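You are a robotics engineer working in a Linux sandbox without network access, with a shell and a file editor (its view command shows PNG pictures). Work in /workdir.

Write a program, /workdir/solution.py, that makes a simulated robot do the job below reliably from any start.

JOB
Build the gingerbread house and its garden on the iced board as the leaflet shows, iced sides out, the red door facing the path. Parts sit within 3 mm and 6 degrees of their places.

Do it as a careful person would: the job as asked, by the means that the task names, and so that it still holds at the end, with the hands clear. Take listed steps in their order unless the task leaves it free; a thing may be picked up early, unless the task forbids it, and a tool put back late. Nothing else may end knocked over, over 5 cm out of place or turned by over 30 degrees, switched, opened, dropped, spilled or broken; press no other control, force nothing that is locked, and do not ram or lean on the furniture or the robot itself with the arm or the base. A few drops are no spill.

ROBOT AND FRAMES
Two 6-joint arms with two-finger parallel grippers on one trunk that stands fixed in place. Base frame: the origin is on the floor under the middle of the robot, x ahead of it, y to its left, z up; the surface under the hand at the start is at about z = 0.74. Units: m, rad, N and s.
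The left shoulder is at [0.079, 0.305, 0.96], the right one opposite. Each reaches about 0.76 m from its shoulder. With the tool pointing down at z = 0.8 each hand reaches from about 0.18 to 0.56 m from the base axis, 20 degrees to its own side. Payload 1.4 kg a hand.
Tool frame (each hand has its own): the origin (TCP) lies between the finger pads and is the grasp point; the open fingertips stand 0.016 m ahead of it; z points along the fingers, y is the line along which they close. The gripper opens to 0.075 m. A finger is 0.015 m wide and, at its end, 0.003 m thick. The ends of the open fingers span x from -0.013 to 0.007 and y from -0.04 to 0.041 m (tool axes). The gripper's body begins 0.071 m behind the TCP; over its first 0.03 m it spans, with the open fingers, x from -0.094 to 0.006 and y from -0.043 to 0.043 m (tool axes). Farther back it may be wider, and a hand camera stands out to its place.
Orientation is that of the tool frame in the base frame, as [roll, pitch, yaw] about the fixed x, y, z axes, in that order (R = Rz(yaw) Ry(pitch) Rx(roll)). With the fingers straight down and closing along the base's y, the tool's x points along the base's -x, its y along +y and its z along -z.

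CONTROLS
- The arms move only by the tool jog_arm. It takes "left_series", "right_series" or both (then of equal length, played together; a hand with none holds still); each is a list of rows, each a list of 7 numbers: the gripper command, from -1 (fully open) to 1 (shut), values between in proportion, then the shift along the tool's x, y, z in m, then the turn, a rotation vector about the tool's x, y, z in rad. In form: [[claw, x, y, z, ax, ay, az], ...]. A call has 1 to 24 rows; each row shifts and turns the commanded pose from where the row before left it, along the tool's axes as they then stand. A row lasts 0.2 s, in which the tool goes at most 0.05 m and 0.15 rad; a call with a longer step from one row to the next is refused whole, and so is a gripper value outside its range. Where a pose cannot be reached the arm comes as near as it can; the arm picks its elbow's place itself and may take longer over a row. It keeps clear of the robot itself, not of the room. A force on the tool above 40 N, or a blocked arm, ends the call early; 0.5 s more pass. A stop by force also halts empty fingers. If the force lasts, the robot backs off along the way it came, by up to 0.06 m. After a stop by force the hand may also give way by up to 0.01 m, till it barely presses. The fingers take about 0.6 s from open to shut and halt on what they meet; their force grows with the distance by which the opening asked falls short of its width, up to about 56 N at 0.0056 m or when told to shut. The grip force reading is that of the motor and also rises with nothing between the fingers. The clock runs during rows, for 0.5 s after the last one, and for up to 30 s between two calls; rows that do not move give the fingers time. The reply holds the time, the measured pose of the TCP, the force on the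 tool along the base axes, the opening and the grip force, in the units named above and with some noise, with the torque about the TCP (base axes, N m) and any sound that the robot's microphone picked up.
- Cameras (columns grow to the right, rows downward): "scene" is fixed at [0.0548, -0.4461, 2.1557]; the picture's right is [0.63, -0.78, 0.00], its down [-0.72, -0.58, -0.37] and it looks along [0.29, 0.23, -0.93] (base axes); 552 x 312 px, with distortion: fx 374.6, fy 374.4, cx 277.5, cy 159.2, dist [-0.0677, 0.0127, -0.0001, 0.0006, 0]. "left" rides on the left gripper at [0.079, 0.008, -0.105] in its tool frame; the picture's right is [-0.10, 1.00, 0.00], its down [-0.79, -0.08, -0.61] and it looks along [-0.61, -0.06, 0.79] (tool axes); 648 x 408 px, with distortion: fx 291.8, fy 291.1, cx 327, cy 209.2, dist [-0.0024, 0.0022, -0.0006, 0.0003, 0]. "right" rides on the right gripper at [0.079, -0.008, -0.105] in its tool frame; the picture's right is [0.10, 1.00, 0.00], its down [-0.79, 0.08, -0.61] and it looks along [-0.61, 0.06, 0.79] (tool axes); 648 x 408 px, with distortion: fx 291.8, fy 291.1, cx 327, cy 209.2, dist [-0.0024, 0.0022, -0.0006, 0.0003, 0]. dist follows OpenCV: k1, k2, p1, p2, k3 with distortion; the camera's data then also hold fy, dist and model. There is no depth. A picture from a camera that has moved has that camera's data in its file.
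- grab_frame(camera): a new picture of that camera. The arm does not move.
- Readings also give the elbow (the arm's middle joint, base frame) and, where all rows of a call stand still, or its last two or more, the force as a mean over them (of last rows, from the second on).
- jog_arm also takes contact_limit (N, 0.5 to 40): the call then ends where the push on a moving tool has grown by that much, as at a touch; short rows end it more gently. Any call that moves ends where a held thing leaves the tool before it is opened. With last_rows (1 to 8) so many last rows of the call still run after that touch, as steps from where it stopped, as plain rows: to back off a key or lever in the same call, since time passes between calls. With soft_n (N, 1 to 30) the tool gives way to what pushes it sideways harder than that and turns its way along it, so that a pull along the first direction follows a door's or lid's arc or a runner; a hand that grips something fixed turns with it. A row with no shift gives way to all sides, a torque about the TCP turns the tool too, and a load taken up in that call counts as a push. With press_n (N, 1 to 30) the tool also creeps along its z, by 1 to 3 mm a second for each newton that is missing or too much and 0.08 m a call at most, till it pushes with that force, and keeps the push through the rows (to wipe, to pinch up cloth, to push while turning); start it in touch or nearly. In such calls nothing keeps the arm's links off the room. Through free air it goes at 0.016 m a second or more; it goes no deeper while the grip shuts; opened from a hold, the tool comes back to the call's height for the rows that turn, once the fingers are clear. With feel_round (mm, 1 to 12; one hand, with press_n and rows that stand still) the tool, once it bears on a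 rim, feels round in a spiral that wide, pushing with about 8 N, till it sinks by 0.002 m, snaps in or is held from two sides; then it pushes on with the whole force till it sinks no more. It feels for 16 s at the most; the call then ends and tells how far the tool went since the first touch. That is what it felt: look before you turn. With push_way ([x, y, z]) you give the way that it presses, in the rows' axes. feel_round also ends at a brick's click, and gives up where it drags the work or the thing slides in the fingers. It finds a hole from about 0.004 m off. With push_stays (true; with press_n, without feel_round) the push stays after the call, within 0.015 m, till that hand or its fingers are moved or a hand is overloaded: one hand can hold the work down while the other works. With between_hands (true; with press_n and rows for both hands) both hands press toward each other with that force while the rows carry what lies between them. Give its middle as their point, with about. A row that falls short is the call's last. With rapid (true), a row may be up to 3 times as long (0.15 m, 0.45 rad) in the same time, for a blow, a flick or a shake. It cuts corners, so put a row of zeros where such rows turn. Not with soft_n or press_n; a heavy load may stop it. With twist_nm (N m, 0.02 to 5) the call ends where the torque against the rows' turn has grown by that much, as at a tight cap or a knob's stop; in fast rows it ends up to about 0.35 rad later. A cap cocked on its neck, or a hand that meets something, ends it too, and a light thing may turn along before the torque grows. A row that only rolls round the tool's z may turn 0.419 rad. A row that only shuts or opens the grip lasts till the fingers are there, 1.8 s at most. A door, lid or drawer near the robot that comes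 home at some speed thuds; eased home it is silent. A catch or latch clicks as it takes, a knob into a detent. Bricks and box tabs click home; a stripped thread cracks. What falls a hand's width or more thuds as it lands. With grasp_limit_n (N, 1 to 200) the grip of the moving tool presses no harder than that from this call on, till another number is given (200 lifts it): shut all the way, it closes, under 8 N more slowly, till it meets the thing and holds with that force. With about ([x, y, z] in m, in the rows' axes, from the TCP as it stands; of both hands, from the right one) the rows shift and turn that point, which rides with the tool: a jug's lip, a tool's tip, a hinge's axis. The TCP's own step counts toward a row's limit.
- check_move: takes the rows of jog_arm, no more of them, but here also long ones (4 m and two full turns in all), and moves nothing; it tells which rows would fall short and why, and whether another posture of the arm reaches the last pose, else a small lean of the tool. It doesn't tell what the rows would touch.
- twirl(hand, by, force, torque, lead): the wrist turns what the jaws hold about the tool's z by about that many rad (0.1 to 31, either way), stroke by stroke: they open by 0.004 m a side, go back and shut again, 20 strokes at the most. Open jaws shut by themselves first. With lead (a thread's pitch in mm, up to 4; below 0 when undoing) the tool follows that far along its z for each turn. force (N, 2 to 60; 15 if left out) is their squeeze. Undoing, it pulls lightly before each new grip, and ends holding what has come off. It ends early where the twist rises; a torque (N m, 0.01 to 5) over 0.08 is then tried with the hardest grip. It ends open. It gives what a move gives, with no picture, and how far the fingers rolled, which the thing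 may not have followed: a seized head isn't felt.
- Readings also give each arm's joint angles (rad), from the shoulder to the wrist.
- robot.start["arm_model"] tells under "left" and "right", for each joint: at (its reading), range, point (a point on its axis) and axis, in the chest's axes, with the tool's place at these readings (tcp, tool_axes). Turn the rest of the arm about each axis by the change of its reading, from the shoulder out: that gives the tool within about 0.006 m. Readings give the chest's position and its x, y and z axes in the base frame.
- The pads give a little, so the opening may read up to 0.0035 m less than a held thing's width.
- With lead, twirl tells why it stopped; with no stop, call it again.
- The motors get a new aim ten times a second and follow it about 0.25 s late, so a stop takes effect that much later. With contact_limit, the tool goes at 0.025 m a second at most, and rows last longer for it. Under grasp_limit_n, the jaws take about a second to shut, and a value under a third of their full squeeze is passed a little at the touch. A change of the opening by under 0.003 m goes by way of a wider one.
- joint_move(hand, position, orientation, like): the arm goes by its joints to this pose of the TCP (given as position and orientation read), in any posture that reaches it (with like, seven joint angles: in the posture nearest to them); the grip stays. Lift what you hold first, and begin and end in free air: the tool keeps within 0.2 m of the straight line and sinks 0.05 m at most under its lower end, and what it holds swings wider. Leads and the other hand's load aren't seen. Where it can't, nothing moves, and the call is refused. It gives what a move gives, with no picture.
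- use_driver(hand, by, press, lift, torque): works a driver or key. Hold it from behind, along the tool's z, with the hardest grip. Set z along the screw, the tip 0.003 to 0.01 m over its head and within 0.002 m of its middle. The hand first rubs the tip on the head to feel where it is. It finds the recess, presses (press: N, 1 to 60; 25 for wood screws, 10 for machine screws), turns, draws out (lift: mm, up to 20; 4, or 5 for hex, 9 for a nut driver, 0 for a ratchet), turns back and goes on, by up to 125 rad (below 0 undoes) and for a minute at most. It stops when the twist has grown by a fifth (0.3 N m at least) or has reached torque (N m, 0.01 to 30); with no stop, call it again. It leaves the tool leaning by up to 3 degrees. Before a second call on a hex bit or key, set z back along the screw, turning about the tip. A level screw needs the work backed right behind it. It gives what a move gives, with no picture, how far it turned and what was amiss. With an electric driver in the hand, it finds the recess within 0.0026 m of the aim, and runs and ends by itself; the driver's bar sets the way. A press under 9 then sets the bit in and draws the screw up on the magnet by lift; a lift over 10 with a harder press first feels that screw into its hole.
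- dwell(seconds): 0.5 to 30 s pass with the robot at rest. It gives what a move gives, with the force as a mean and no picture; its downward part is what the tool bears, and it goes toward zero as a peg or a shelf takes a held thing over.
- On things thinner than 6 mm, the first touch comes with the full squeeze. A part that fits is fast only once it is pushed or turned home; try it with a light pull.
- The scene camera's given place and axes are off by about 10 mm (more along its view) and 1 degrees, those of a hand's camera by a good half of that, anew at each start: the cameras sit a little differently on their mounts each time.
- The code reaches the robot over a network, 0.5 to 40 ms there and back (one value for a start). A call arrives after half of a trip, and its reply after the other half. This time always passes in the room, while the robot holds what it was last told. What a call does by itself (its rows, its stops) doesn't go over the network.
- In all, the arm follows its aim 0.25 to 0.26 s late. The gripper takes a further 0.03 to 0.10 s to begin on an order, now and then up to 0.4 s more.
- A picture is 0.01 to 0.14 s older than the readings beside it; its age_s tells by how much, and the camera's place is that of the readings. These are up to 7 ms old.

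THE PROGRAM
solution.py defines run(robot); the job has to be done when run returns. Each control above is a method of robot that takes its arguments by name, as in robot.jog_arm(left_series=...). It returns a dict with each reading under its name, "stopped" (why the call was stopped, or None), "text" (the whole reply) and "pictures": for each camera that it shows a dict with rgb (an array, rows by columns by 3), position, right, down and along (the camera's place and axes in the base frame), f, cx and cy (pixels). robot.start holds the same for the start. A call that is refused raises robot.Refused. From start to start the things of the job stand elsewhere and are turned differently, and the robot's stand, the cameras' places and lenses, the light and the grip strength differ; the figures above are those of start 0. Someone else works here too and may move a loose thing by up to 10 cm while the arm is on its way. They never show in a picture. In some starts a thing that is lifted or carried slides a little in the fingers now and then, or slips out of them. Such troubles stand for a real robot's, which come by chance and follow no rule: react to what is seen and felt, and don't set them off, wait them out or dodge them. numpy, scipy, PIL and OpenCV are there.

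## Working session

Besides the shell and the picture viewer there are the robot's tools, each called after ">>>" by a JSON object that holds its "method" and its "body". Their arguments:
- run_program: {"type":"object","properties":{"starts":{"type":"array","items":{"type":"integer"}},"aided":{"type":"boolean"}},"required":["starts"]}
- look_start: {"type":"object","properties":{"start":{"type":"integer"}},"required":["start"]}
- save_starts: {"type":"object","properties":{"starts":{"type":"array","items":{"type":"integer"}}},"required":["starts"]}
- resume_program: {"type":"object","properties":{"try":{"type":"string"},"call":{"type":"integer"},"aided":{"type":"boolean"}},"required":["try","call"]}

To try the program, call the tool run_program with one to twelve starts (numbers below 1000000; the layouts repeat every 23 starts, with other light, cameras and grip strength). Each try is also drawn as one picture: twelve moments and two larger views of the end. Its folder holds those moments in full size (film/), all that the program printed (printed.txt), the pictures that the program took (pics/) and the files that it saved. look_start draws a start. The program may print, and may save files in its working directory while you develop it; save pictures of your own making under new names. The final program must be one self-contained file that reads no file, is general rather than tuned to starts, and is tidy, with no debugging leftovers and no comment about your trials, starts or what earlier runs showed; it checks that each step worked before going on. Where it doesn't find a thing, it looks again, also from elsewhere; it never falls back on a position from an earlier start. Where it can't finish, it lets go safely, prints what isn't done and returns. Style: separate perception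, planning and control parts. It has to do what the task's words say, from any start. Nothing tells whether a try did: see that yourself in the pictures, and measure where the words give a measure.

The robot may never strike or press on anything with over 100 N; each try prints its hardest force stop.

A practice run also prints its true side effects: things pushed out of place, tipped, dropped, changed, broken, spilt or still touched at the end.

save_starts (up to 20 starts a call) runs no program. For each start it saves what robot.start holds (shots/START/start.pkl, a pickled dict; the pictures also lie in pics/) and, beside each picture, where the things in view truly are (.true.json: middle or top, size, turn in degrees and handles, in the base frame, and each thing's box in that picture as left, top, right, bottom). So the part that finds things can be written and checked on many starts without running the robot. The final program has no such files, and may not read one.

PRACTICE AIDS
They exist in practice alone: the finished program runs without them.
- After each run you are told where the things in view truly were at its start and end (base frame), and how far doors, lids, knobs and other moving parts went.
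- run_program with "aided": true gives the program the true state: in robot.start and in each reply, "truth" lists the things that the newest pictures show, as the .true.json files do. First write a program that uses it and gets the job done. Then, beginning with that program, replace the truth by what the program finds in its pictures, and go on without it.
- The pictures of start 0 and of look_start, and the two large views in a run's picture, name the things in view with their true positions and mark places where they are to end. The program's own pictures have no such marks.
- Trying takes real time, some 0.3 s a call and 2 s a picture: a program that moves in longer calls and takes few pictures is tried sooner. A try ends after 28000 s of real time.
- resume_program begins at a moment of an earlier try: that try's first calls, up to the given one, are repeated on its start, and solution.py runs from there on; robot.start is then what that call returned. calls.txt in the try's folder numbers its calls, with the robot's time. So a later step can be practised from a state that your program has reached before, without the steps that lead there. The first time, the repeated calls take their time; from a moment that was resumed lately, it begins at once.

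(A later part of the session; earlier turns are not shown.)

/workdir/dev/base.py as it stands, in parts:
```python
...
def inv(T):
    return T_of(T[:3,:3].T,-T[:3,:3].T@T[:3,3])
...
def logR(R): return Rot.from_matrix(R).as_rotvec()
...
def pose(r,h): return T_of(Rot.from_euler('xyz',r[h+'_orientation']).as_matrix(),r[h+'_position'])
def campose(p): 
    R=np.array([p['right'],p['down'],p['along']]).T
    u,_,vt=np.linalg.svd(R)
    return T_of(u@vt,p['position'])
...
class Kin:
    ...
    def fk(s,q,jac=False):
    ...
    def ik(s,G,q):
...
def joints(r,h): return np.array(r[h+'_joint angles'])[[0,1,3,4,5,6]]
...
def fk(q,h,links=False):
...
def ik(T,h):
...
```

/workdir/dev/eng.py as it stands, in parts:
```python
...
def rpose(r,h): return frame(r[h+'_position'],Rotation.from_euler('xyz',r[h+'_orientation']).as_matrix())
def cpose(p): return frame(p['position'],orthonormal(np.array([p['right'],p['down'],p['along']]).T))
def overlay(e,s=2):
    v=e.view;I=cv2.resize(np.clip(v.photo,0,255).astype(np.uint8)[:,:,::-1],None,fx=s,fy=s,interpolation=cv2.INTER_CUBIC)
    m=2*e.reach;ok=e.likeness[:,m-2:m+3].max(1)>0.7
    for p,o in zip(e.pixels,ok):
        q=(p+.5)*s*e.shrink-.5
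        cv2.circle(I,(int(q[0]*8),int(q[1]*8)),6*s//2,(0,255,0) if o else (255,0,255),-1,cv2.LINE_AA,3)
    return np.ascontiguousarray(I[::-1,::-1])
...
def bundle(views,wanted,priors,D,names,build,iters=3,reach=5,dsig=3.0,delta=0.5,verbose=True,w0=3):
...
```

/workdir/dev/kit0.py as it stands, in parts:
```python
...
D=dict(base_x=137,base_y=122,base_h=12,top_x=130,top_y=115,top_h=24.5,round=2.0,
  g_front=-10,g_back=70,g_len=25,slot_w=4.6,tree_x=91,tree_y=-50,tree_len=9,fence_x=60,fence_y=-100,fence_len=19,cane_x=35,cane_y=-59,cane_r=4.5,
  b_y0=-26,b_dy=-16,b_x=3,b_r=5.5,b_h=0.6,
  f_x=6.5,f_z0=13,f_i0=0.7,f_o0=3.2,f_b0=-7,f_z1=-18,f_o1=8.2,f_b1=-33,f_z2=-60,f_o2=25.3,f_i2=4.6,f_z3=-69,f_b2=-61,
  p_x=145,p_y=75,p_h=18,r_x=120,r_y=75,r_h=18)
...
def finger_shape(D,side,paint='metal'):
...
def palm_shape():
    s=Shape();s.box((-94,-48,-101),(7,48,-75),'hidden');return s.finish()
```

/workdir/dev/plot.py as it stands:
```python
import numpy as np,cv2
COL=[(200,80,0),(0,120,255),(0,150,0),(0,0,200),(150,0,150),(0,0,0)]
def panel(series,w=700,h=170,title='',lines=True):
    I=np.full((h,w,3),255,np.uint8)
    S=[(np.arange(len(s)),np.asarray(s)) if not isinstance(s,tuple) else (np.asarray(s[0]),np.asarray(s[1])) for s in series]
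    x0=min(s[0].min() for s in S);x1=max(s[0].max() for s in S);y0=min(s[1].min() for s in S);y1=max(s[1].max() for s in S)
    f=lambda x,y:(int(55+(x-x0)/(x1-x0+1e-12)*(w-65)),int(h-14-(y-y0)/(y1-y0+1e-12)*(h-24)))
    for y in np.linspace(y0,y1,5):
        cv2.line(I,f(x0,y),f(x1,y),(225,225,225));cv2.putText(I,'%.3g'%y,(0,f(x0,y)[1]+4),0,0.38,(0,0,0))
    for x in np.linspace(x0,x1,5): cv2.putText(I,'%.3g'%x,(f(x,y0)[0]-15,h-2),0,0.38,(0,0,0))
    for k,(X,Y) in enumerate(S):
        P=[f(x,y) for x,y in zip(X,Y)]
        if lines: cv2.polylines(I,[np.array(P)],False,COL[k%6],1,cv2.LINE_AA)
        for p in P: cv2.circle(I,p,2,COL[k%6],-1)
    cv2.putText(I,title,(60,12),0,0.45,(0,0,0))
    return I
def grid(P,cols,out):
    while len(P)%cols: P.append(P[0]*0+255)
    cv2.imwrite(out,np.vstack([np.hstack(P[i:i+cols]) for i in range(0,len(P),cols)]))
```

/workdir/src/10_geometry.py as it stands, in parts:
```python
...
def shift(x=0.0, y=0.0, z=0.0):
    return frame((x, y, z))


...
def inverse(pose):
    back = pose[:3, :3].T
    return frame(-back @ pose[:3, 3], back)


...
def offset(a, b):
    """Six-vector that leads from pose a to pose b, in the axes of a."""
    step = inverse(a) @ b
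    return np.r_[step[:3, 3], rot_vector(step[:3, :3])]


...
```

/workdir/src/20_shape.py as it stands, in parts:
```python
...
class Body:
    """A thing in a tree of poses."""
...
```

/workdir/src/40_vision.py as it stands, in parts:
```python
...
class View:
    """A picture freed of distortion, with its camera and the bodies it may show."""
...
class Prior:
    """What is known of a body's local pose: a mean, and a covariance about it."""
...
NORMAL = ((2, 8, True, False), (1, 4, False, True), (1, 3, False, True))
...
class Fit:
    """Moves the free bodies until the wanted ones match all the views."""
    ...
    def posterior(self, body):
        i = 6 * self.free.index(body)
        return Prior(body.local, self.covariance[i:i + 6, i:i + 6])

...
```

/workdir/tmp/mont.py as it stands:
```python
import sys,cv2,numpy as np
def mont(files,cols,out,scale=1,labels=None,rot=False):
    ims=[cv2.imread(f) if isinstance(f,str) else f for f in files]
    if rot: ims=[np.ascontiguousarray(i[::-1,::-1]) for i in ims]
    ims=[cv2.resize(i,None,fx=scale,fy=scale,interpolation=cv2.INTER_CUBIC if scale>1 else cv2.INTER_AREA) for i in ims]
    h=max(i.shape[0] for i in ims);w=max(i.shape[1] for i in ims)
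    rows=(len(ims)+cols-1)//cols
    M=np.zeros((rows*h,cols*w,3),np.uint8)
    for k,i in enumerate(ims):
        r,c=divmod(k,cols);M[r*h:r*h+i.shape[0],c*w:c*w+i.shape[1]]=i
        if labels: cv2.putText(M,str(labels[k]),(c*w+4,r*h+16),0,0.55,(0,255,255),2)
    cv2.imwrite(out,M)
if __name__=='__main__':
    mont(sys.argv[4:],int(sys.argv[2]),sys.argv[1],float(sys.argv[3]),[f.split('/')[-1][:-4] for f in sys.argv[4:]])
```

View /workdir/tmp/b.png

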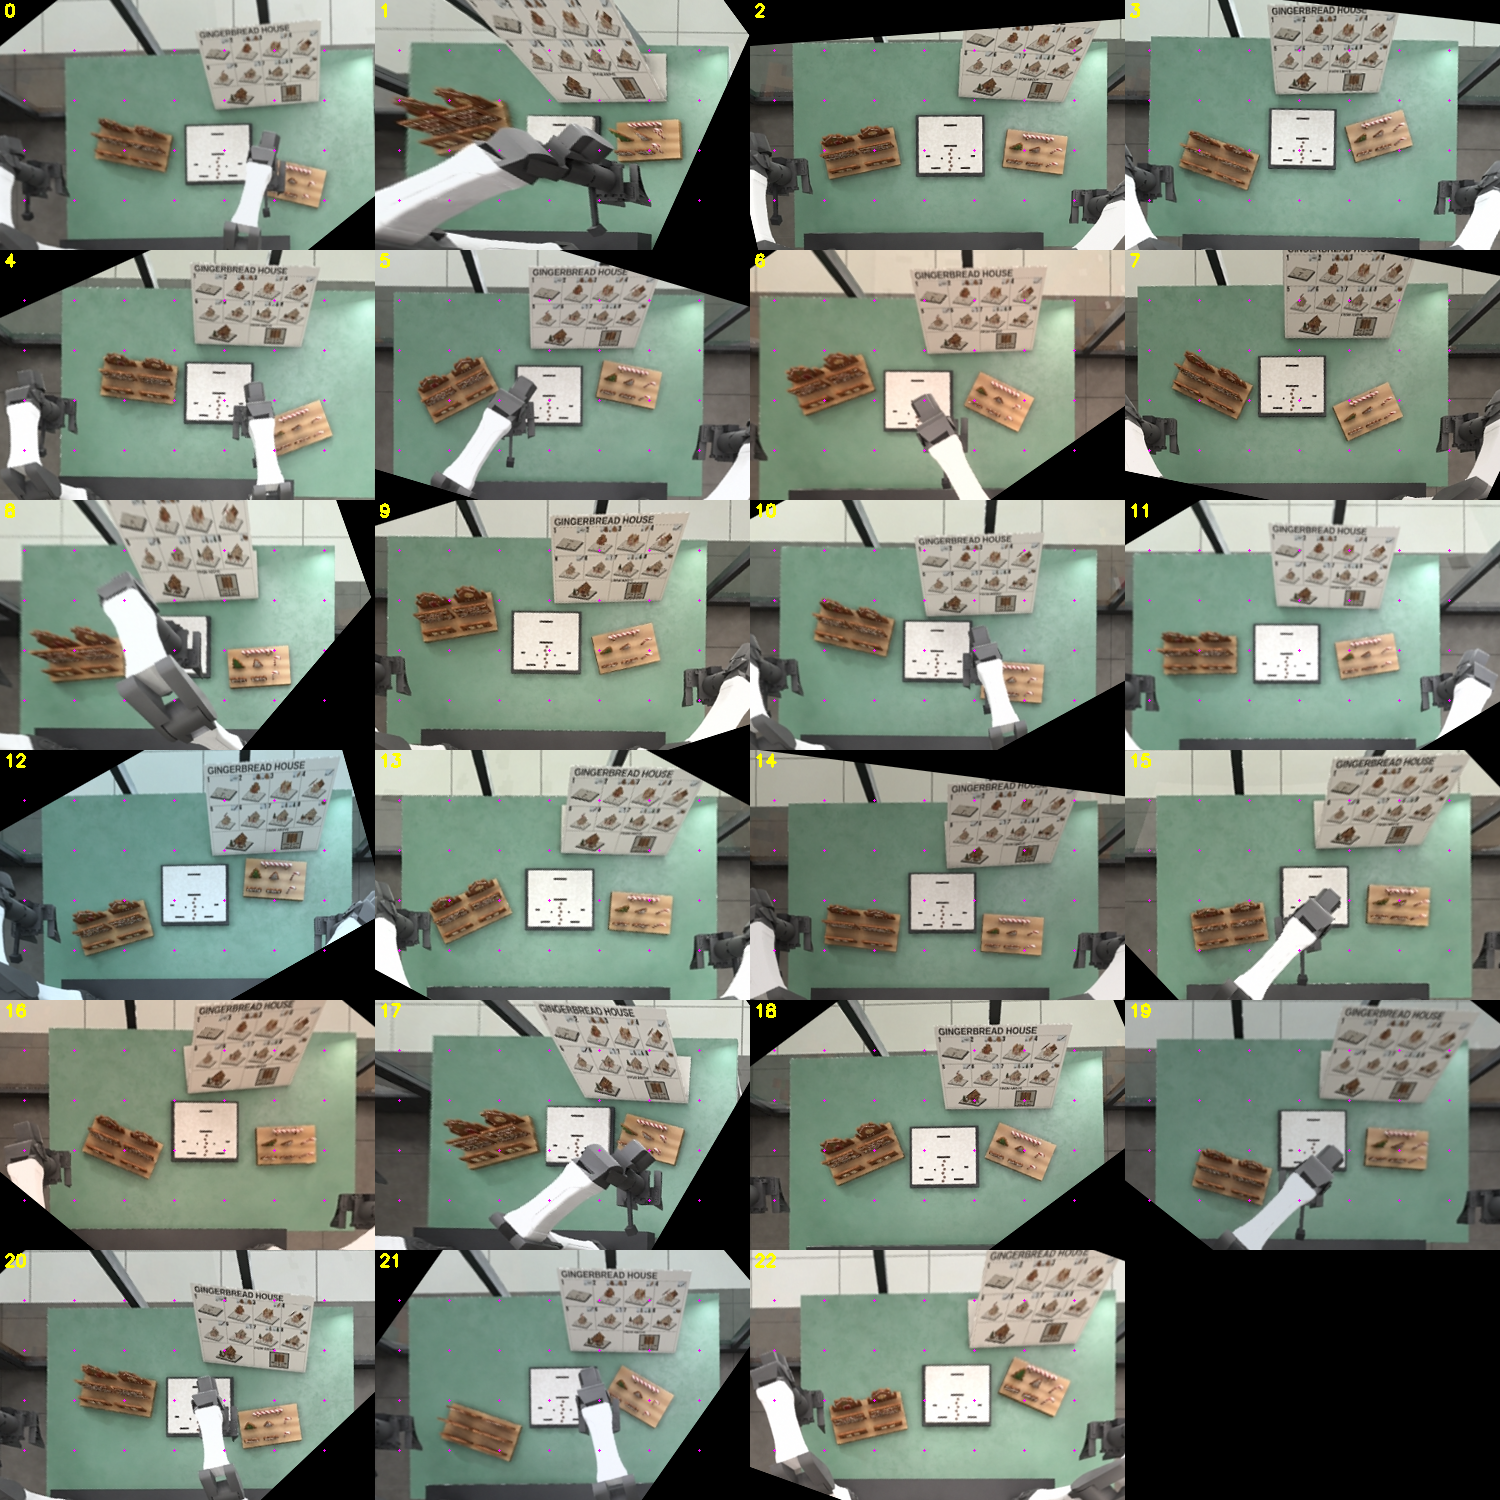

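```bash
cd /workdir; cat > tmp/t9.py <<'EOF'
import sys;sys.path.insert(0,'dev')
from base import *
from plot import *
log,pics=pickle.load(open('runs/006_start2/log.pkl','rb'))
L=log[-103:]
C=np.array([ik(A,h)[0] for h,A,r in L]);M=np.array([ik(pose(r,h),h)[0] for h,A,r in L]);J=np.array([joints(r,h) for h,A,r in L])
print(np.abs(M-J).max(0)*1e3, L[0][2]['right_position'],L[0][2]['right_orientation'],L[0][2]['right_joint angles'],[k for k in L[0][2]])
P=[]
for j in range(6):
    P.append(panel([(C[:,j]-C[0,j])*1e3,(M[:,j]-C[0,j])*1e3],title='J%d cmd, meas'%(j+1),w=780,h=200));P.append(panel([(C[:,j]-M[:,j])*1e3],title='slack',w=780,h=200))
grid(P,2,'tmp/b.png')
EOF
python3 tmp/t9.py
```

```text
[1.74345097 2.769331   2.92698623 2.81237641 2.34023998 2.05636586] [0.5155, -0.1233, 0.8608] [3.134, 0.588, -2.836] [0.375, 0.559, 0.0, 1.655, 0.342, 1.604, 0.058] ['stopped', 'text', 'time', 'left_position', 'left_orientation', 'left_force', 'left_wrist_torque', 'left_grip_width', 'left_finger_force', 'left_joint angles', 'left_elbow', 'right_position', 'right_orientation', 'right_force', 'right_wrist_torque', 'right_grip_width', 'right_finger_force', 'right_joint angles', 'right_elbow', "right joints allow a turn about the tool's z of", 'chest position', 'chest axes', 'pictures']
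```

View /workdir/tmp/b.png

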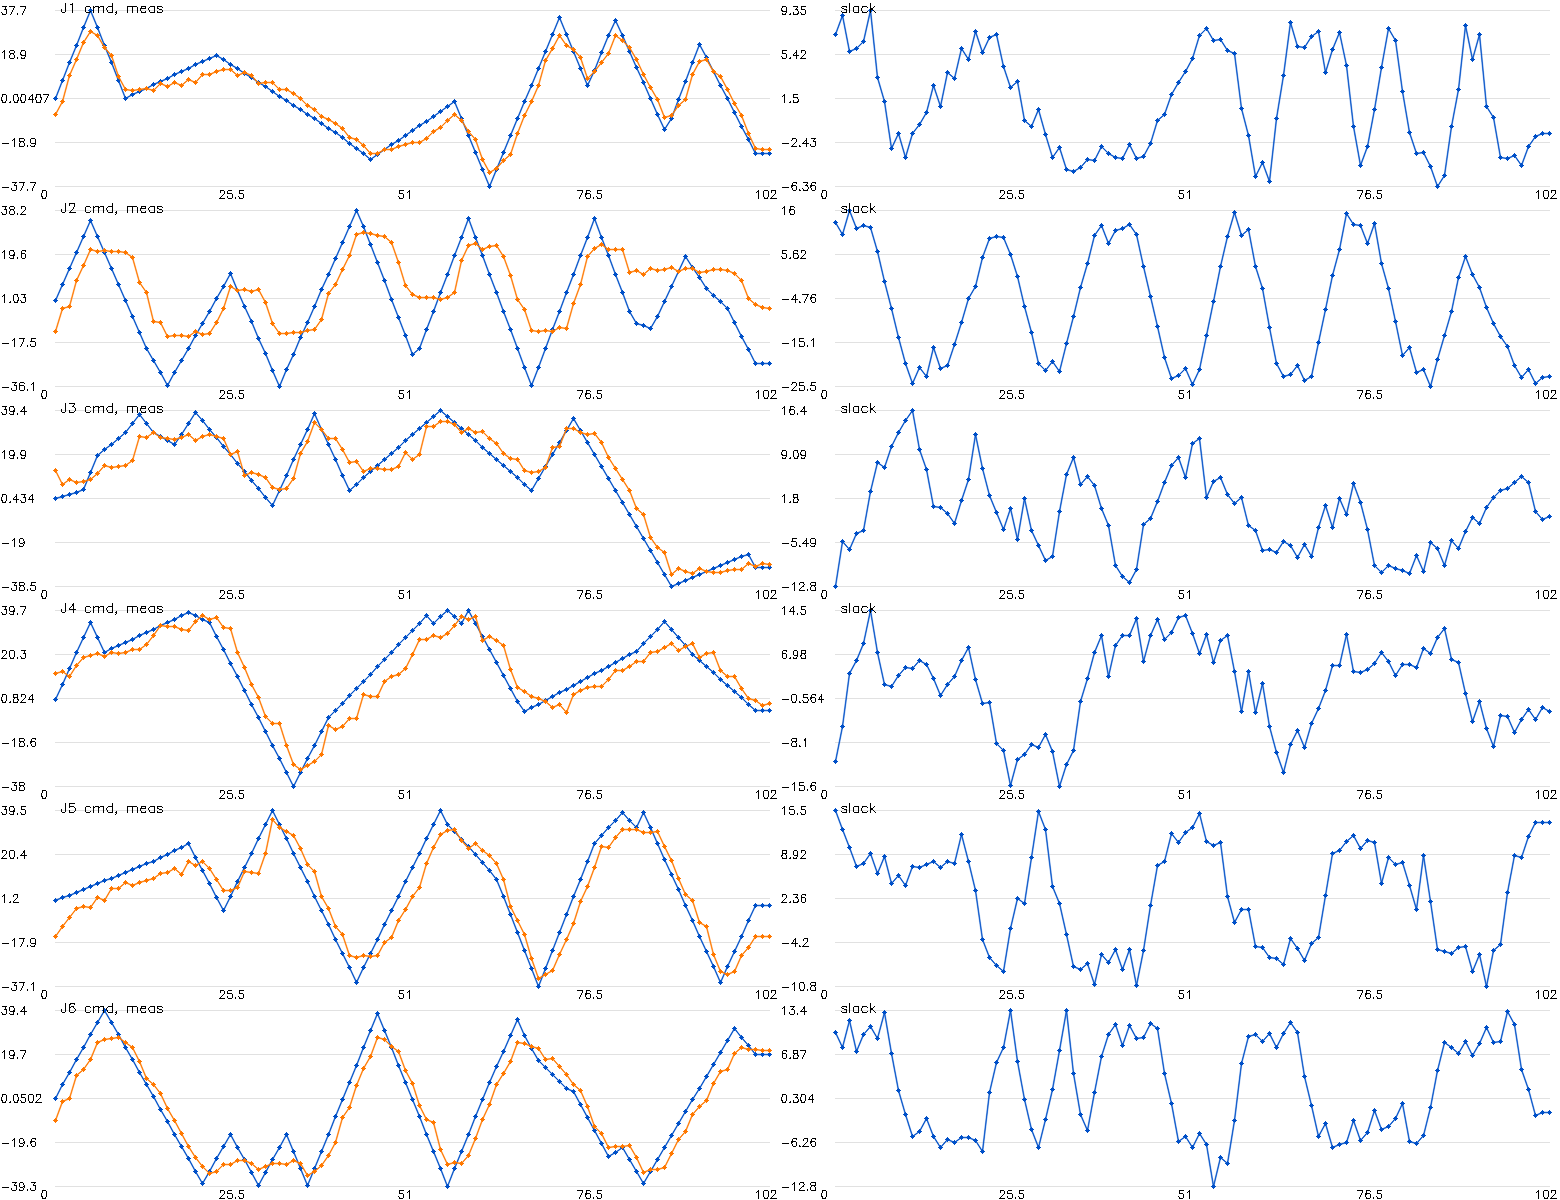

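```bash
cd /workdir; cat >> tmp/t9.py <<'EOF'
P=[]
for j in range(6):
    P.append(panel([(C[:,j]-C[0,j])*1e3,(J[:,j]-C[0,j])*1e3],title='J%d cmd, meas'%(j+1),w=780,h=200));P.append(panel([(J[:,j]-M[:,j])*1e3],title='joint - ik(pose)',w=780,h=200))
grid(P,2,'tmp/b.png')
print(np.array([r['chest position'] for h,A,r in L]).std(0)*1e3,np.array([r['chest axes'] for h,A,r in L]).std(0)*1e3)
print(np.array([r['left_position'] for h,A,r in L]).std(0)*1e3,np.array([r['left_orientation'] for h,A,r in L])[:10],np.array([joints(r,'left') for h,A,r in L]).std(0)*1e3)
print(pics[3]['pic'].keys(),[pics[3]['pic'][k] for k in ('position','right','down','along')])
EOF
python3 tmp/t9.py
```

```text
[1.74345097 2.769331   2.92698623 2.81237641 2.34023998 2.05636586] [0.5155, -0.1233, 0.8608] [3.134, 0.588, -2.836] [0.375, 0.559, 0.0, 1.655, 0.342, 1.604, 0.058] ['stopped', 'text', 'time', 'left_position', 'left_orientation', 'left_force', 'left_wrist_torque', 'left_grip_width', 'left_finger_force', 'left_joint angles', 'left_elbow', 'right_position', 'right_orientation', 'right_force', 'right_wrist_torque', 'right_grip_width', 'right_finger_force', 'right_joint angles', 'right_elbow', "right joints allow a turn about the tool's z of", 'chest position', 'chest axes', 'pictures']
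[6.77626358e-17 1.35525272e-16 1.66533454e-12] [[0. 0. 0.]
 [0. 0. 0.]
 [0. 0. 0.]]
[0.46062206 0.12758774 0.16878132] [[3.135 0.    3.141]
 [3.135 0.    3.141]
 [3.135 0.    3.141]
 [3.135 0.    3.141]
 [3.135 0.    3.141]
 [3.135 0.    3.141]
 [3.135 0.    3.141]
 [3.135 0.    3.141]
 [3.135 0.    3.141]
 [3.135 0.    3.141]] [1.28742404 1.91496087 1.73327484 0.90868807 0.95363333 0.99882106]
dict_keys(['position', 'right', 'down', 'along', 'f', 'cx', 'cy', 'fy', 'dist', 'model', 'age_s', 'rgb']) [array([ 0.4928, -0.2131,  0.9807]), array([-0.996 ,  0.09  , -0.0047]), array([0.0695, 0.8004, 0.5955]), array([ 0.0573,  0.5927, -0.8034])]
```

View /workdir/tmp/b.png

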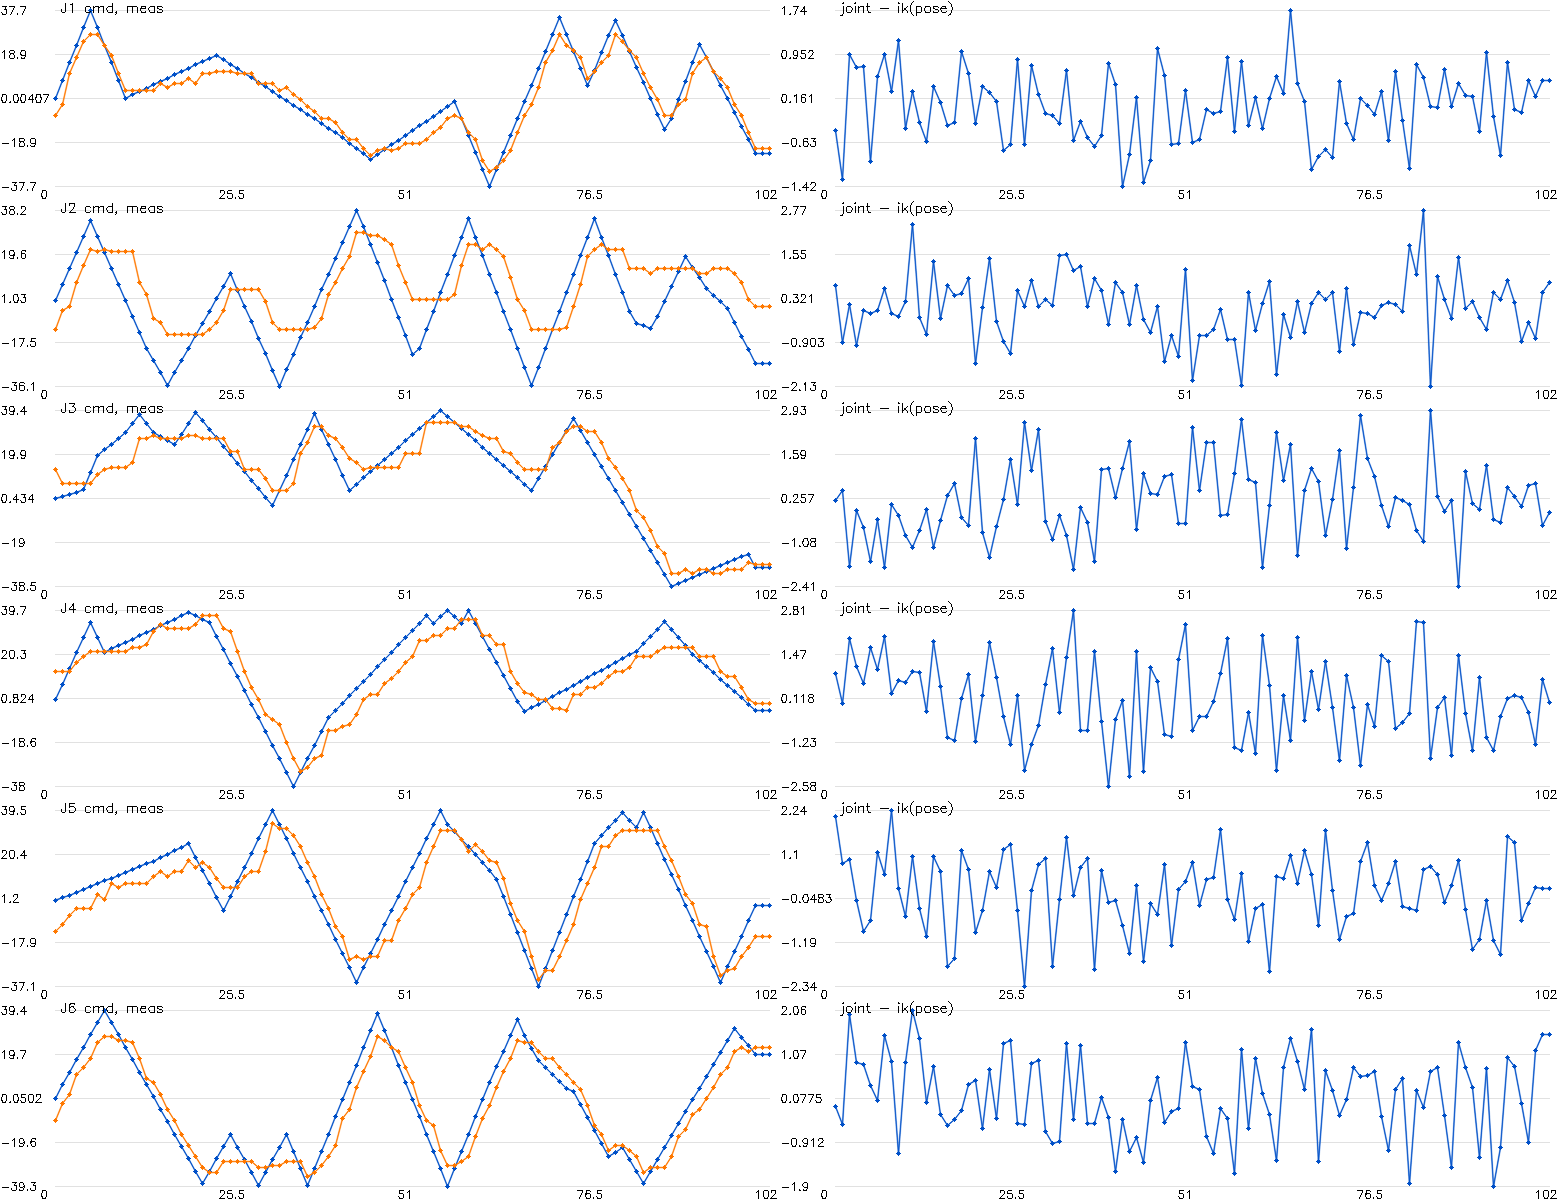

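```bash
cd /workdir; python3 - <<'EOF'
import sys;sys.path.insert(0,'dev')
from base import *
log,pics=pickle.load(open('runs/006_start2/log.pkl','rb'))
L=log[-103:]
print(L[5][2]['text']);print();print(L[6][2]['text'])
for h,A,r in L[10:32]: print(r['right_position'],r['right_orientation'],r['right_joint angles'],r['left_position'],r['left_joint angles'])
st=pickle.load(open('shots/2/start.pkl','rb'))
for p in pics[:12]:
    M=inv(pose(p['r'],'right'))@campose(p['pic']);M2=inv(fk(joints(p['r'],'right'),'right'))@campose(p['pic']);print(M[:3,3]*1e3,logR(M[:3,:3])*1e3,M2[:3,3]*1e3,logR(M2[:3,:3])*1e3,p['pic']['age_s'])
EOF
```

```text
time: 142.4
left_position: [0.301, 0.2994, 0.9488]
left_orientation: [3.135, 0.0, 3.141]
left_force: [0.8, -1.1, 0.3]
left_wrist_torque: [0.03, -0.02, 0.0]
left_grip_width: 0.022
left_finger_force: 0.0
left_joint angles: [0.007, 0.058, 0.0, 1.888, 1.194, 1.578, 0.007]
left_elbow: [0.0958, 0.2985, 1.2236]
right_position: [0.5055, -0.1097, 0.8452]
right_orientation: [3.133, 0.55, -2.831]
right_force: [-0.9, -1.2, 0.4]
right_wrist_torque: [0.02, -0.02, 0.01]
right_grip_width: 0.0746
right_finger_force: 0.0
right_joint angles: [0.41, 0.593, 0.0, 1.649, 0.351, 1.614, 0.086]
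right_elbow: [0.2157, -0.231, 1.1781]
right joints allow a turn about the tool's z of: [1.92, -2.094]
chest position: [0.0001, -0.0002, 0.96]
chest axes: [[1.0, 0.0, 0.0], [0.0, 1.0, 0.0], [0.0, 0.0, 1.0]]

time: 143.2
left_position: [0.301, 0.2994, 0.9488]
left_orientation: [3.135, 0.0, 3.141]
left_force: [1.0, -0.1, -0.1]
left_wrist_torque: [0.04, -0.04, 0.0]
left_grip_width: 0.022
left_finger_force: 0.2
left_joint angles: [0.007, 0.058, 0.0, 1.888, 1.194, 1.578, 0.007]
left_elbow: [0.0958, 0.2985, 1.2236]
right_position: [0.5051, -0.1111, 0.8448]
right_orientation: [3.133, 0.548, -2.841]
right_force: [1.8, -0.2, 1.1]
right_wrist_torque: [0.01, 0.04, 0.05]
right_grip_width: 0.0746
right_finger_force: 0.0
right_joint angles: [0.41, 0.592, 0.0, 1.653, 0.351, 1.62, 0.093]
right_elbow: [0.2157, -0.231, 1.1781]
right joints allow a turn about the tool's z of: [1.92, -2.094]
chest position: [0.0001, -0.0002, 0.96]
chest axes: [[1.0, 0.0, 0.0], [0.0, 1.0, 0.0], [0.0, 0.0, 1.0]]
[0.5086, -0.1229, 0.8438] [3.14, 0.545, -2.864] [0.386, 0.592, 0.0, 1.656, 0.351, 1.625, 0.094] [0.3009, 0.2995, 0.9488] [0.005, 0.058, 0.0, 1.89, 1.194, 1.578, 0.007]
[0.5078, -0.1234, 0.8439] [3.14, 0.543, -2.862] [0.386, 0.592, 0.0, 1.658, 0.353, 1.625, 0.093] [0.3009, 0.2995, 0.9488] [0.005, 0.058, 0.0, 1.89, 1.194, 1.578, 0.007]
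[0.5057, -0.1245, 0.8454] [-3.138, 0.543, -2.854] [0.386, 0.579, 0.0, 1.669, 0.353, 1.625, 0.086] [0.3008, 0.2995, 0.9488] [0.005, 0.058, 0.0, 1.89, 1.194, 1.578, 0.007]
[0.506, -0.1247, 0.8475] [-3.133, 0.546, -2.845] [0.386, 0.574, 0.0, 1.669, 0.354, 1.625, 0.077] [0.3008, 0.2995, 0.9488] [0.005, 0.058, 0.0, 1.89, 1.194, 1.578, 0.007]
[0.506, -0.1255, 0.852] [-3.131, 0.552, -2.843] [0.386, 0.564, 0.0, 1.67, 0.36, 1.628, 0.075] [0.3008, 0.2995, 0.9488] [0.005, 0.058, 0.0, 1.89, 1.194, 1.578, 0.007]
[0.5053, -0.1247, 0.8524] [-3.126, 0.55, -2.835] [0.389, 0.562, 0.0, 1.669, 0.363, 1.63, 0.07] [0.3008, 0.2995, 0.9488] [0.005, 0.058, 0.0, 1.89, 1.194, 1.578, 0.007]
[0.5066, -0.1254, 0.8554] [-3.122, 0.557, -2.829] [0.387, 0.557, 0.0, 1.669, 0.361, 1.628, 0.063] [0.3007, 0.2995, 0.9488] [0.005, 0.058, 0.0, 1.89, 1.194, 1.578, 0.007]
[0.5065, -0.125, 0.8554] [-3.117, 0.557, -2.821] [0.389, 0.557, 0.0, 1.669, 0.361, 1.63, 0.058] [0.3007, 0.2995, 0.9488] [0.005, 0.058, 0.0, 1.89, 1.194, 1.578, 0.007]
[0.5066, -0.1254, 0.8552] [-3.116, 0.557, -2.815] [0.389, 0.557, 0.0, 1.669, 0.361, 1.63, 0.052] [0.3007, 0.2995, 0.9488] [0.005, 0.058, 0.0, 1.89, 1.194, 1.578, 0.007]
[0.5064, -0.1255, 0.8551] [-3.107, 0.557, -2.806] [0.391, 0.557, 0.0, 1.67, 0.361, 1.635, 0.047] [0.3007, 0.2996, 0.9488] [0.005, 0.058, 0.0, 1.89, 1.194, 1.578, 0.007]
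[0.5063, -0.1261, 0.8545] [-3.105, 0.553, -2.801] [0.389, 0.557, 0.0, 1.67, 0.363, 1.632, 0.042] [0.3007, 0.2996, 0.9488] [0.005, 0.058, 0.0, 1.89, 1.194, 1.578, 0.007]
[0.5049, -0.1254, 0.8544] [-3.101, 0.55, -2.793] [0.393, 0.557, 0.0, 1.669, 0.367, 1.634, 0.037] [0.3008, 0.2994, 0.949] [0.005, 0.058, 0.0, 1.89, 1.194, 1.578, 0.007]
[0.5048, -0.125, 0.854] [-3.102, 0.55, -2.789] [0.393, 0.559, 0.0, 1.669, 0.367, 1.632, 0.035] [0.3008, 0.2994, 0.949] [0.005, 0.058, 0.0, 1.89, 1.194, 1.578, 0.007]
[0.5039, -0.1239, 0.852] [-3.107, 0.545, -2.789] [0.394, 0.562, 0.0, 1.669, 0.367, 1.627, 0.035] [0.3008, 0.2994, 0.949] [0.005, 0.058, 0.0, 1.89, 1.194, 1.578, 0.007]
[0.5041, -0.1223, 0.8501] [-3.114, 0.545, -2.792] [0.394, 0.567, 0.0, 1.669, 0.361, 1.623, 0.04] [0.3008, 0.2994, 0.949] [0.005, 0.058, 0.0, 1.89, 1.194, 1.578, 0.007]
[0.5054, -0.1218, 0.8481] [-3.114, 0.543, -2.792] [0.394, 0.576, 0.0, 1.663, 0.36, 1.623, 0.04] [0.3008, 0.2994, 0.949] [0.005, 0.056, 0.0, 1.89, 1.194, 1.578, 0.007]
[0.5079, -0.1223, 0.8494] [-3.114, 0.554, -2.797] [0.393, 0.576, 0.0, 1.663, 0.351, 1.623, 0.04] [0.3007, 0.2994, 0.949] [0.005, 0.056, 0.0, 1.89, 1.194, 1.578, 0.007]
[0.5126, -0.1208, 0.8532] [-3.108, 0.571, -2.796] [0.393, 0.576, 0.0, 1.655, 0.342, 1.628, 0.04] [0.3007, 0.2994, 0.949] [0.005, 0.056, 0.0, 1.89, 1.194, 1.578, 0.007]
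[0.5141, -0.1209, 0.8538] [-3.108, 0.578, -2.796] [0.393, 0.576, 0.0, 1.655, 0.335, 1.63, 0.04] [0.3007, 0.2994, 0.949] [0.005, 0.056, 0.0, 1.89, 1.194, 1.578, 0.007]
[0.5162, -0.1219, 0.8544] [-3.107, 0.584, -2.796] [0.389, 0.576, 0.0, 1.655, 0.33, 1.63, 0.037] [0.3007, 0.2994, 0.949] [0.005, 0.056, 0.0, 1.89, 1.194, 1.578, 0.007]
[0.5192, -0.122, 0.8581] [-3.1, 0.599, -2.798] [0.389, 0.571, 0.0, 1.651, 0.323, 1.639, 0.037] [0.3007, 0.2994, 0.949] [0.005, 0.056, 0.0, 1.89, 1.196, 1.578, 0.007]
[0.5228, -0.1231, 0.8642] [-3.087, 0.616, -2.8] [0.389, 0.562, 0.0, 1.646, 0.321, 1.651, 0.038] [0.3006, 0.2994, 0.949] [0.005, 0.056, 0.0, 1.89, 1.196, 1.578, 0.007]
[  78.69281822   -6.62032752 -105.34990092] [-532.44285695 -484.58270934 1415.42382203] [  78.71624544   -6.94357028 -105.3262187 ] [-533.69298379 -485.00719001 1415.20301712] 0.041
[  78.241979     -6.861687   -105.41114729] [-532.31949357 -485.40283387 1414.82000368] [  78.37564131   -7.36369292 -104.8015439 ] [-531.14685392 -484.55812595 1415.41152919] 0.052
[  78.33945743   -7.36554283 -105.03489034] [-533.10807437 -484.589157   1414.82417703] [  78.37101405   -7.70635269 -105.24103077] [-533.21113654 -484.89852538 1415.20382039] 0.053
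[  78.23556408   -7.77977442 -105.28362466] [-532.51846824 -482.70895346 1415.32096489] [  78.30559632   -7.9414613  -105.33385604] [-532.19793075 -484.16302655 1414.1803817 ] 0.031
[  79.32079047   -6.6293841  -105.23332869] [-533.13593174 -484.88325033 1415.07762698] [  79.01765762   -6.92968887 -105.39908441] [-533.76656968 -484.89530439 1415.14254703] 0.034
[  78.84510164   -6.92879969 -105.23560083] [-534.63197898 -484.65390107 1413.86507609] [  79.00968986   -7.0767969  -104.81163318] [-532.34307732 -484.25387173 1413.87005385] 0.045
[  78.0593475    -7.7185275  -105.40622658] [-532.64889439 -482.8889278  1414.37658415] [  77.96487011   -7.59380077 -105.17172264] [-532.52857213 -484.46097582 1415.08014187] 0.021
[  78.60962889   -6.6878569  -105.22537154] [-532.24212997 -484.58352346 1414.16134073] [  78.87264594   -6.74484785 -105.13766554] [-532.7454609  -485.10164138 1413.47272692] 0.021
[  78.16097178   -7.5207391  -104.83206081] [-532.4966792  -483.67750299 1415.53879499] [  77.96993615   -7.54670221 -104.70071854] [-532.19957269 -483.24921759 1413.31533865] 0.031
[  78.79004781   -6.91021086 -105.23325212] [-533.79350336 -484.16240904 1413.67616486] [  78.42230035   -7.15530736 -105.0017005 ] [-534.04757526 -485.82917357 1413.8464888 ] 0.04
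[  78.14729481   -7.37901547 -104.84317071] [-532.23524499 -485.45974819 1414.58934388] [  78.04446839   -7.51898855 -104.5580421 ] [-533.59939892 -482.5730431  1413.99486793] 0.05
[  78.12829906   -7.53032703 -104.96486584] [-532.48720294 -483.8347336  1414.04734851] [  78.10389393   -7.5546982  -104.57764982] [-533.12915287 -484.09932108 1415.15907498] 0.027
```

```bash
cd /workdir; python3 -c "
import json;J=json.load(open('dev/D.json'));print({k:round(v,2) for k,v in J.items()})"
cat > tmp/t10.py <<'EOF'
exec(open('/workdir/dev/eng.py').read())
THICK=6.7
log,pics=pickle.load(open('runs/006_start2/log.pkl','rb'))
st=pickle.load(open('shots/2/start.pkl','rb'))
V=[];pri={};FF=[];cams={}
for h in ('left','right'):
    M0=inverse(rpose(st,h))@cpose(st['pictures'][h]);print(M0)
    tool=Body('tool',palm_shape(),None,np.eye(4));cam=Body('cam',None,tool,M0.copy());cams[h]=cam;pri[cam]=Prior(M0,[.005]*3+[.015]*3)
    for k in range(30,40):
        if pics[k]['h']!=h: continue
        w=pics[k]['r'][h+'_grip_width'];tool.local=cpose(pics[k]['pic'])@inverse(M0)
        F=[Body('f',finger_shape(D,s),tool,shift(y=s*w/2)) for s in (1,-1)];FF+=list(zip(F,(1,-1)))
        V.append(View(pics[k]['pic'],cam,[tool]+F))
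    f=Fit(V[-5:],[f for f,_ in FF],{cam:pri[cam]},NORMAL);print(h,offset(M0,cam.local)*1e3,f.posterior(cam).sigma*1e3)
def build(D):
    for f,s in FF: f.shape=finger_shape(D,s)
E=bundle(V,[f for f,_ in FF],pri,D,'f_z0 f_i0 f_o0 f_b0 f_z1 f_o1 f_b1 f_o2 f_i2 f_b2'.split(),build,iters=3,reach=5,dsig=2,delta=0.4)
for h in cams: print(h,offset(pri[cams[h]].mean,cams[h].local)*1e3)
mont([overlay(E[k],2)[:520,150:1150] for k in (0,3,5,8)],2,'tmp/b.png',0.8)
EOF
python3 tmp/t10.py
```

```text
{'THICK': 6.7, 'pw': 1.62, 'ph': 1.6, 'sr': 2.37, 'sh': 2.23, 'G_apex': 107.82, 'G_w': 57.76, 'G_n0': 37.45, 'G_n1': 47.13, 'G_nz': 28.78, 'G_tab': 30.59, 'G_tw': 6.55, 'G_tw2': 5.32, 'G_th': 11.53, 'G_lx': 31.41, 'G_lz': 69.3, 'G_la': 100.48, 'G_dw': 13.01, 'G_dz': 29.9, 'G_wz': 68.35, 'G_wr': 9.04, 'G_sx': 23.47, 'G_s0': 9.97, 'G_sd': 11.9, 'G_kx': 7.05, 'G_kz': 19.34, 'G_oz': 48.05, 'G_or': 16.08, 'G_dotz': 13.74, 'G_dotx': 12.11, 'W_w': 55.9, 'W_n0': 35.64, 'W_n1': 44.93, 'W_nz': 31.49, 'W_cx': 16.14, 'W_cz': 28.01, 'W_a': 8.88, 'W_b': 9.83, 'W_pw': 2.07, 'R_x0': 35.23, 'R_x1': 45.33, 'R_z0': 49.2, 'R_z1': 65.57, 'R_p': 19.16, 'R_r': 9.86, 'R_rz': 10.03, 'R_a0': 79.69, 'R_a1': 62.56, 'R_a2': 44.53, 'R_a3': 29.63, 'R_a4': 15.19, 'R_s': -2.23, 'p_x': 145, 'p_y': 75, 'p_h': 18, 'p_r': 0.5, 'top_x': 125, 'top_y': 110, 'top_h': 25, 'g_front': -4.7, 'g_back': 75.8, 'g_len': 25.8, 'slot_w': 3.82, 'tree_x': 88.6, 'tree_y': -45, 'tree_len': 8.5, 'fence_x': 58.25, 'fence_y': -92.3, 'fence_len': 18.6, 'cane_x': 34.25, 'cane_y': -54.05, 'cane_r': 4.13, 'b_y0': -21, 'b_dy': -15.57, 'b_r': 5.8, 'b_h': 0.4, 'round': 1.55, 'b_x': 3.0, 'T_w0': 26.39, 'T_x1': 10.34, 'T_z1': 29.11, 'T_w1': 20.11, 'T_x2': 6.03, 'T_z2': 54.13, 'T_w2': 13.22, 'T_h': 78.41, 'T_in': 1.63, 'S_w0': 20.67, 'S_x1': 8.3, 'S_z1':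 21.43, 'S_w1': 15.89, 'S_x2': 4.86, 'S_z2': 39.95, 'S_w2': 10.43, 'S_h': 57.83, 'F_z': 24.64, 'F_h': 32.35, 'F_r0': 8.73, 'F_r1': 19.81, 'F_rx': 27.22, 'F_p0': 3.68, 'F_p1': 28.5, 'F_px': 7.56, 'T_dx0': -0.12, 'T_dz0': 60.5, 'T_dx1': 5.82, 'T_dz1': 40.83, 'T_dx2': -6.73, 'T_dz2': 35.99, 'T_dx3': -0.05, 'T_dz3': 23.51, 'T_dx4': 10.57, 'T_dz4': 11.64, 'T_dx5': -11.89, 'T_dz5': 9.51, 'S_dx0': 0.04, 'S_dz0': 45.32, 'S_dx1': 4.69, 'S_dz1': 30.86, 'S_dx2': -5.4, 'S_dz2': 27.31, 'S_dx3': -0.01, 'S_dz3': 18.15, 'S_dx4': 8.47, 'S_dz4': 9.25, 'S_dx5': -9.66, 'S_dz5': 7.49, 'T_sr': 2.31, 'T_tip': 1.44, 'C_r': 3.85, 'C_R': 10.06, 'C_z': 52.11, 'C_end': 50.22, 'C_ph': 16.31, 'K_r': 5.4, 'K_l': 60, 'K_ph': 17.2, 'K_s': 9.16, 'STRIPE': 9.21, 'r_x': 120, 'r_y': 75}
[[-0.1  -0.79 -0.61  0.08]
 [ 1.   -0.08 -0.06  0.01]
 [ 0.   -0.61  0.79 -0.11]
 [ 0.    0.    0.    1.  ]]
left [ 1.44  4.34 -9.58 13.34  5.07 11.16] [0.15 0.18 0.11 1.66 1.17 0.89]
[[ 0.1  -0.79 -0.61  0.08]
 [ 1.    0.08  0.06 -0.01]
 [ 0.   -0.61  0.79 -0.11]
 [ 0.    0.    0.    1.  ]]
right [ 3.1   2.36  2.14 15.69 -8.66 -6.72] [0.09 0.11 0.1  1.13 0.77 0.59]
it 0 n 3922 inl 0.47 rms 0.426
it 1 n 3874 inl 0.56 rms 0.349
it 2 n 3924 inl 0.57 rms 0.337
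f_z0=9.02(0.15), f_i0=-0.48(0.03), f_o0=2.90(0.07), f_b0=-2.99(0.23), f_z1=-17.48(0.13), f_o1=7.51(0.06), f_b1=-30.73(0.24), f_o2=24.95(0.04), f_i2=3.36(0.02), f_b2=-50.23(0.32)
left [-0.46  3.16 -6.21  5.24 18.93  9.58]
right [ 3.13  1.69  2.69  4.18 -8.32 -5.02]
```

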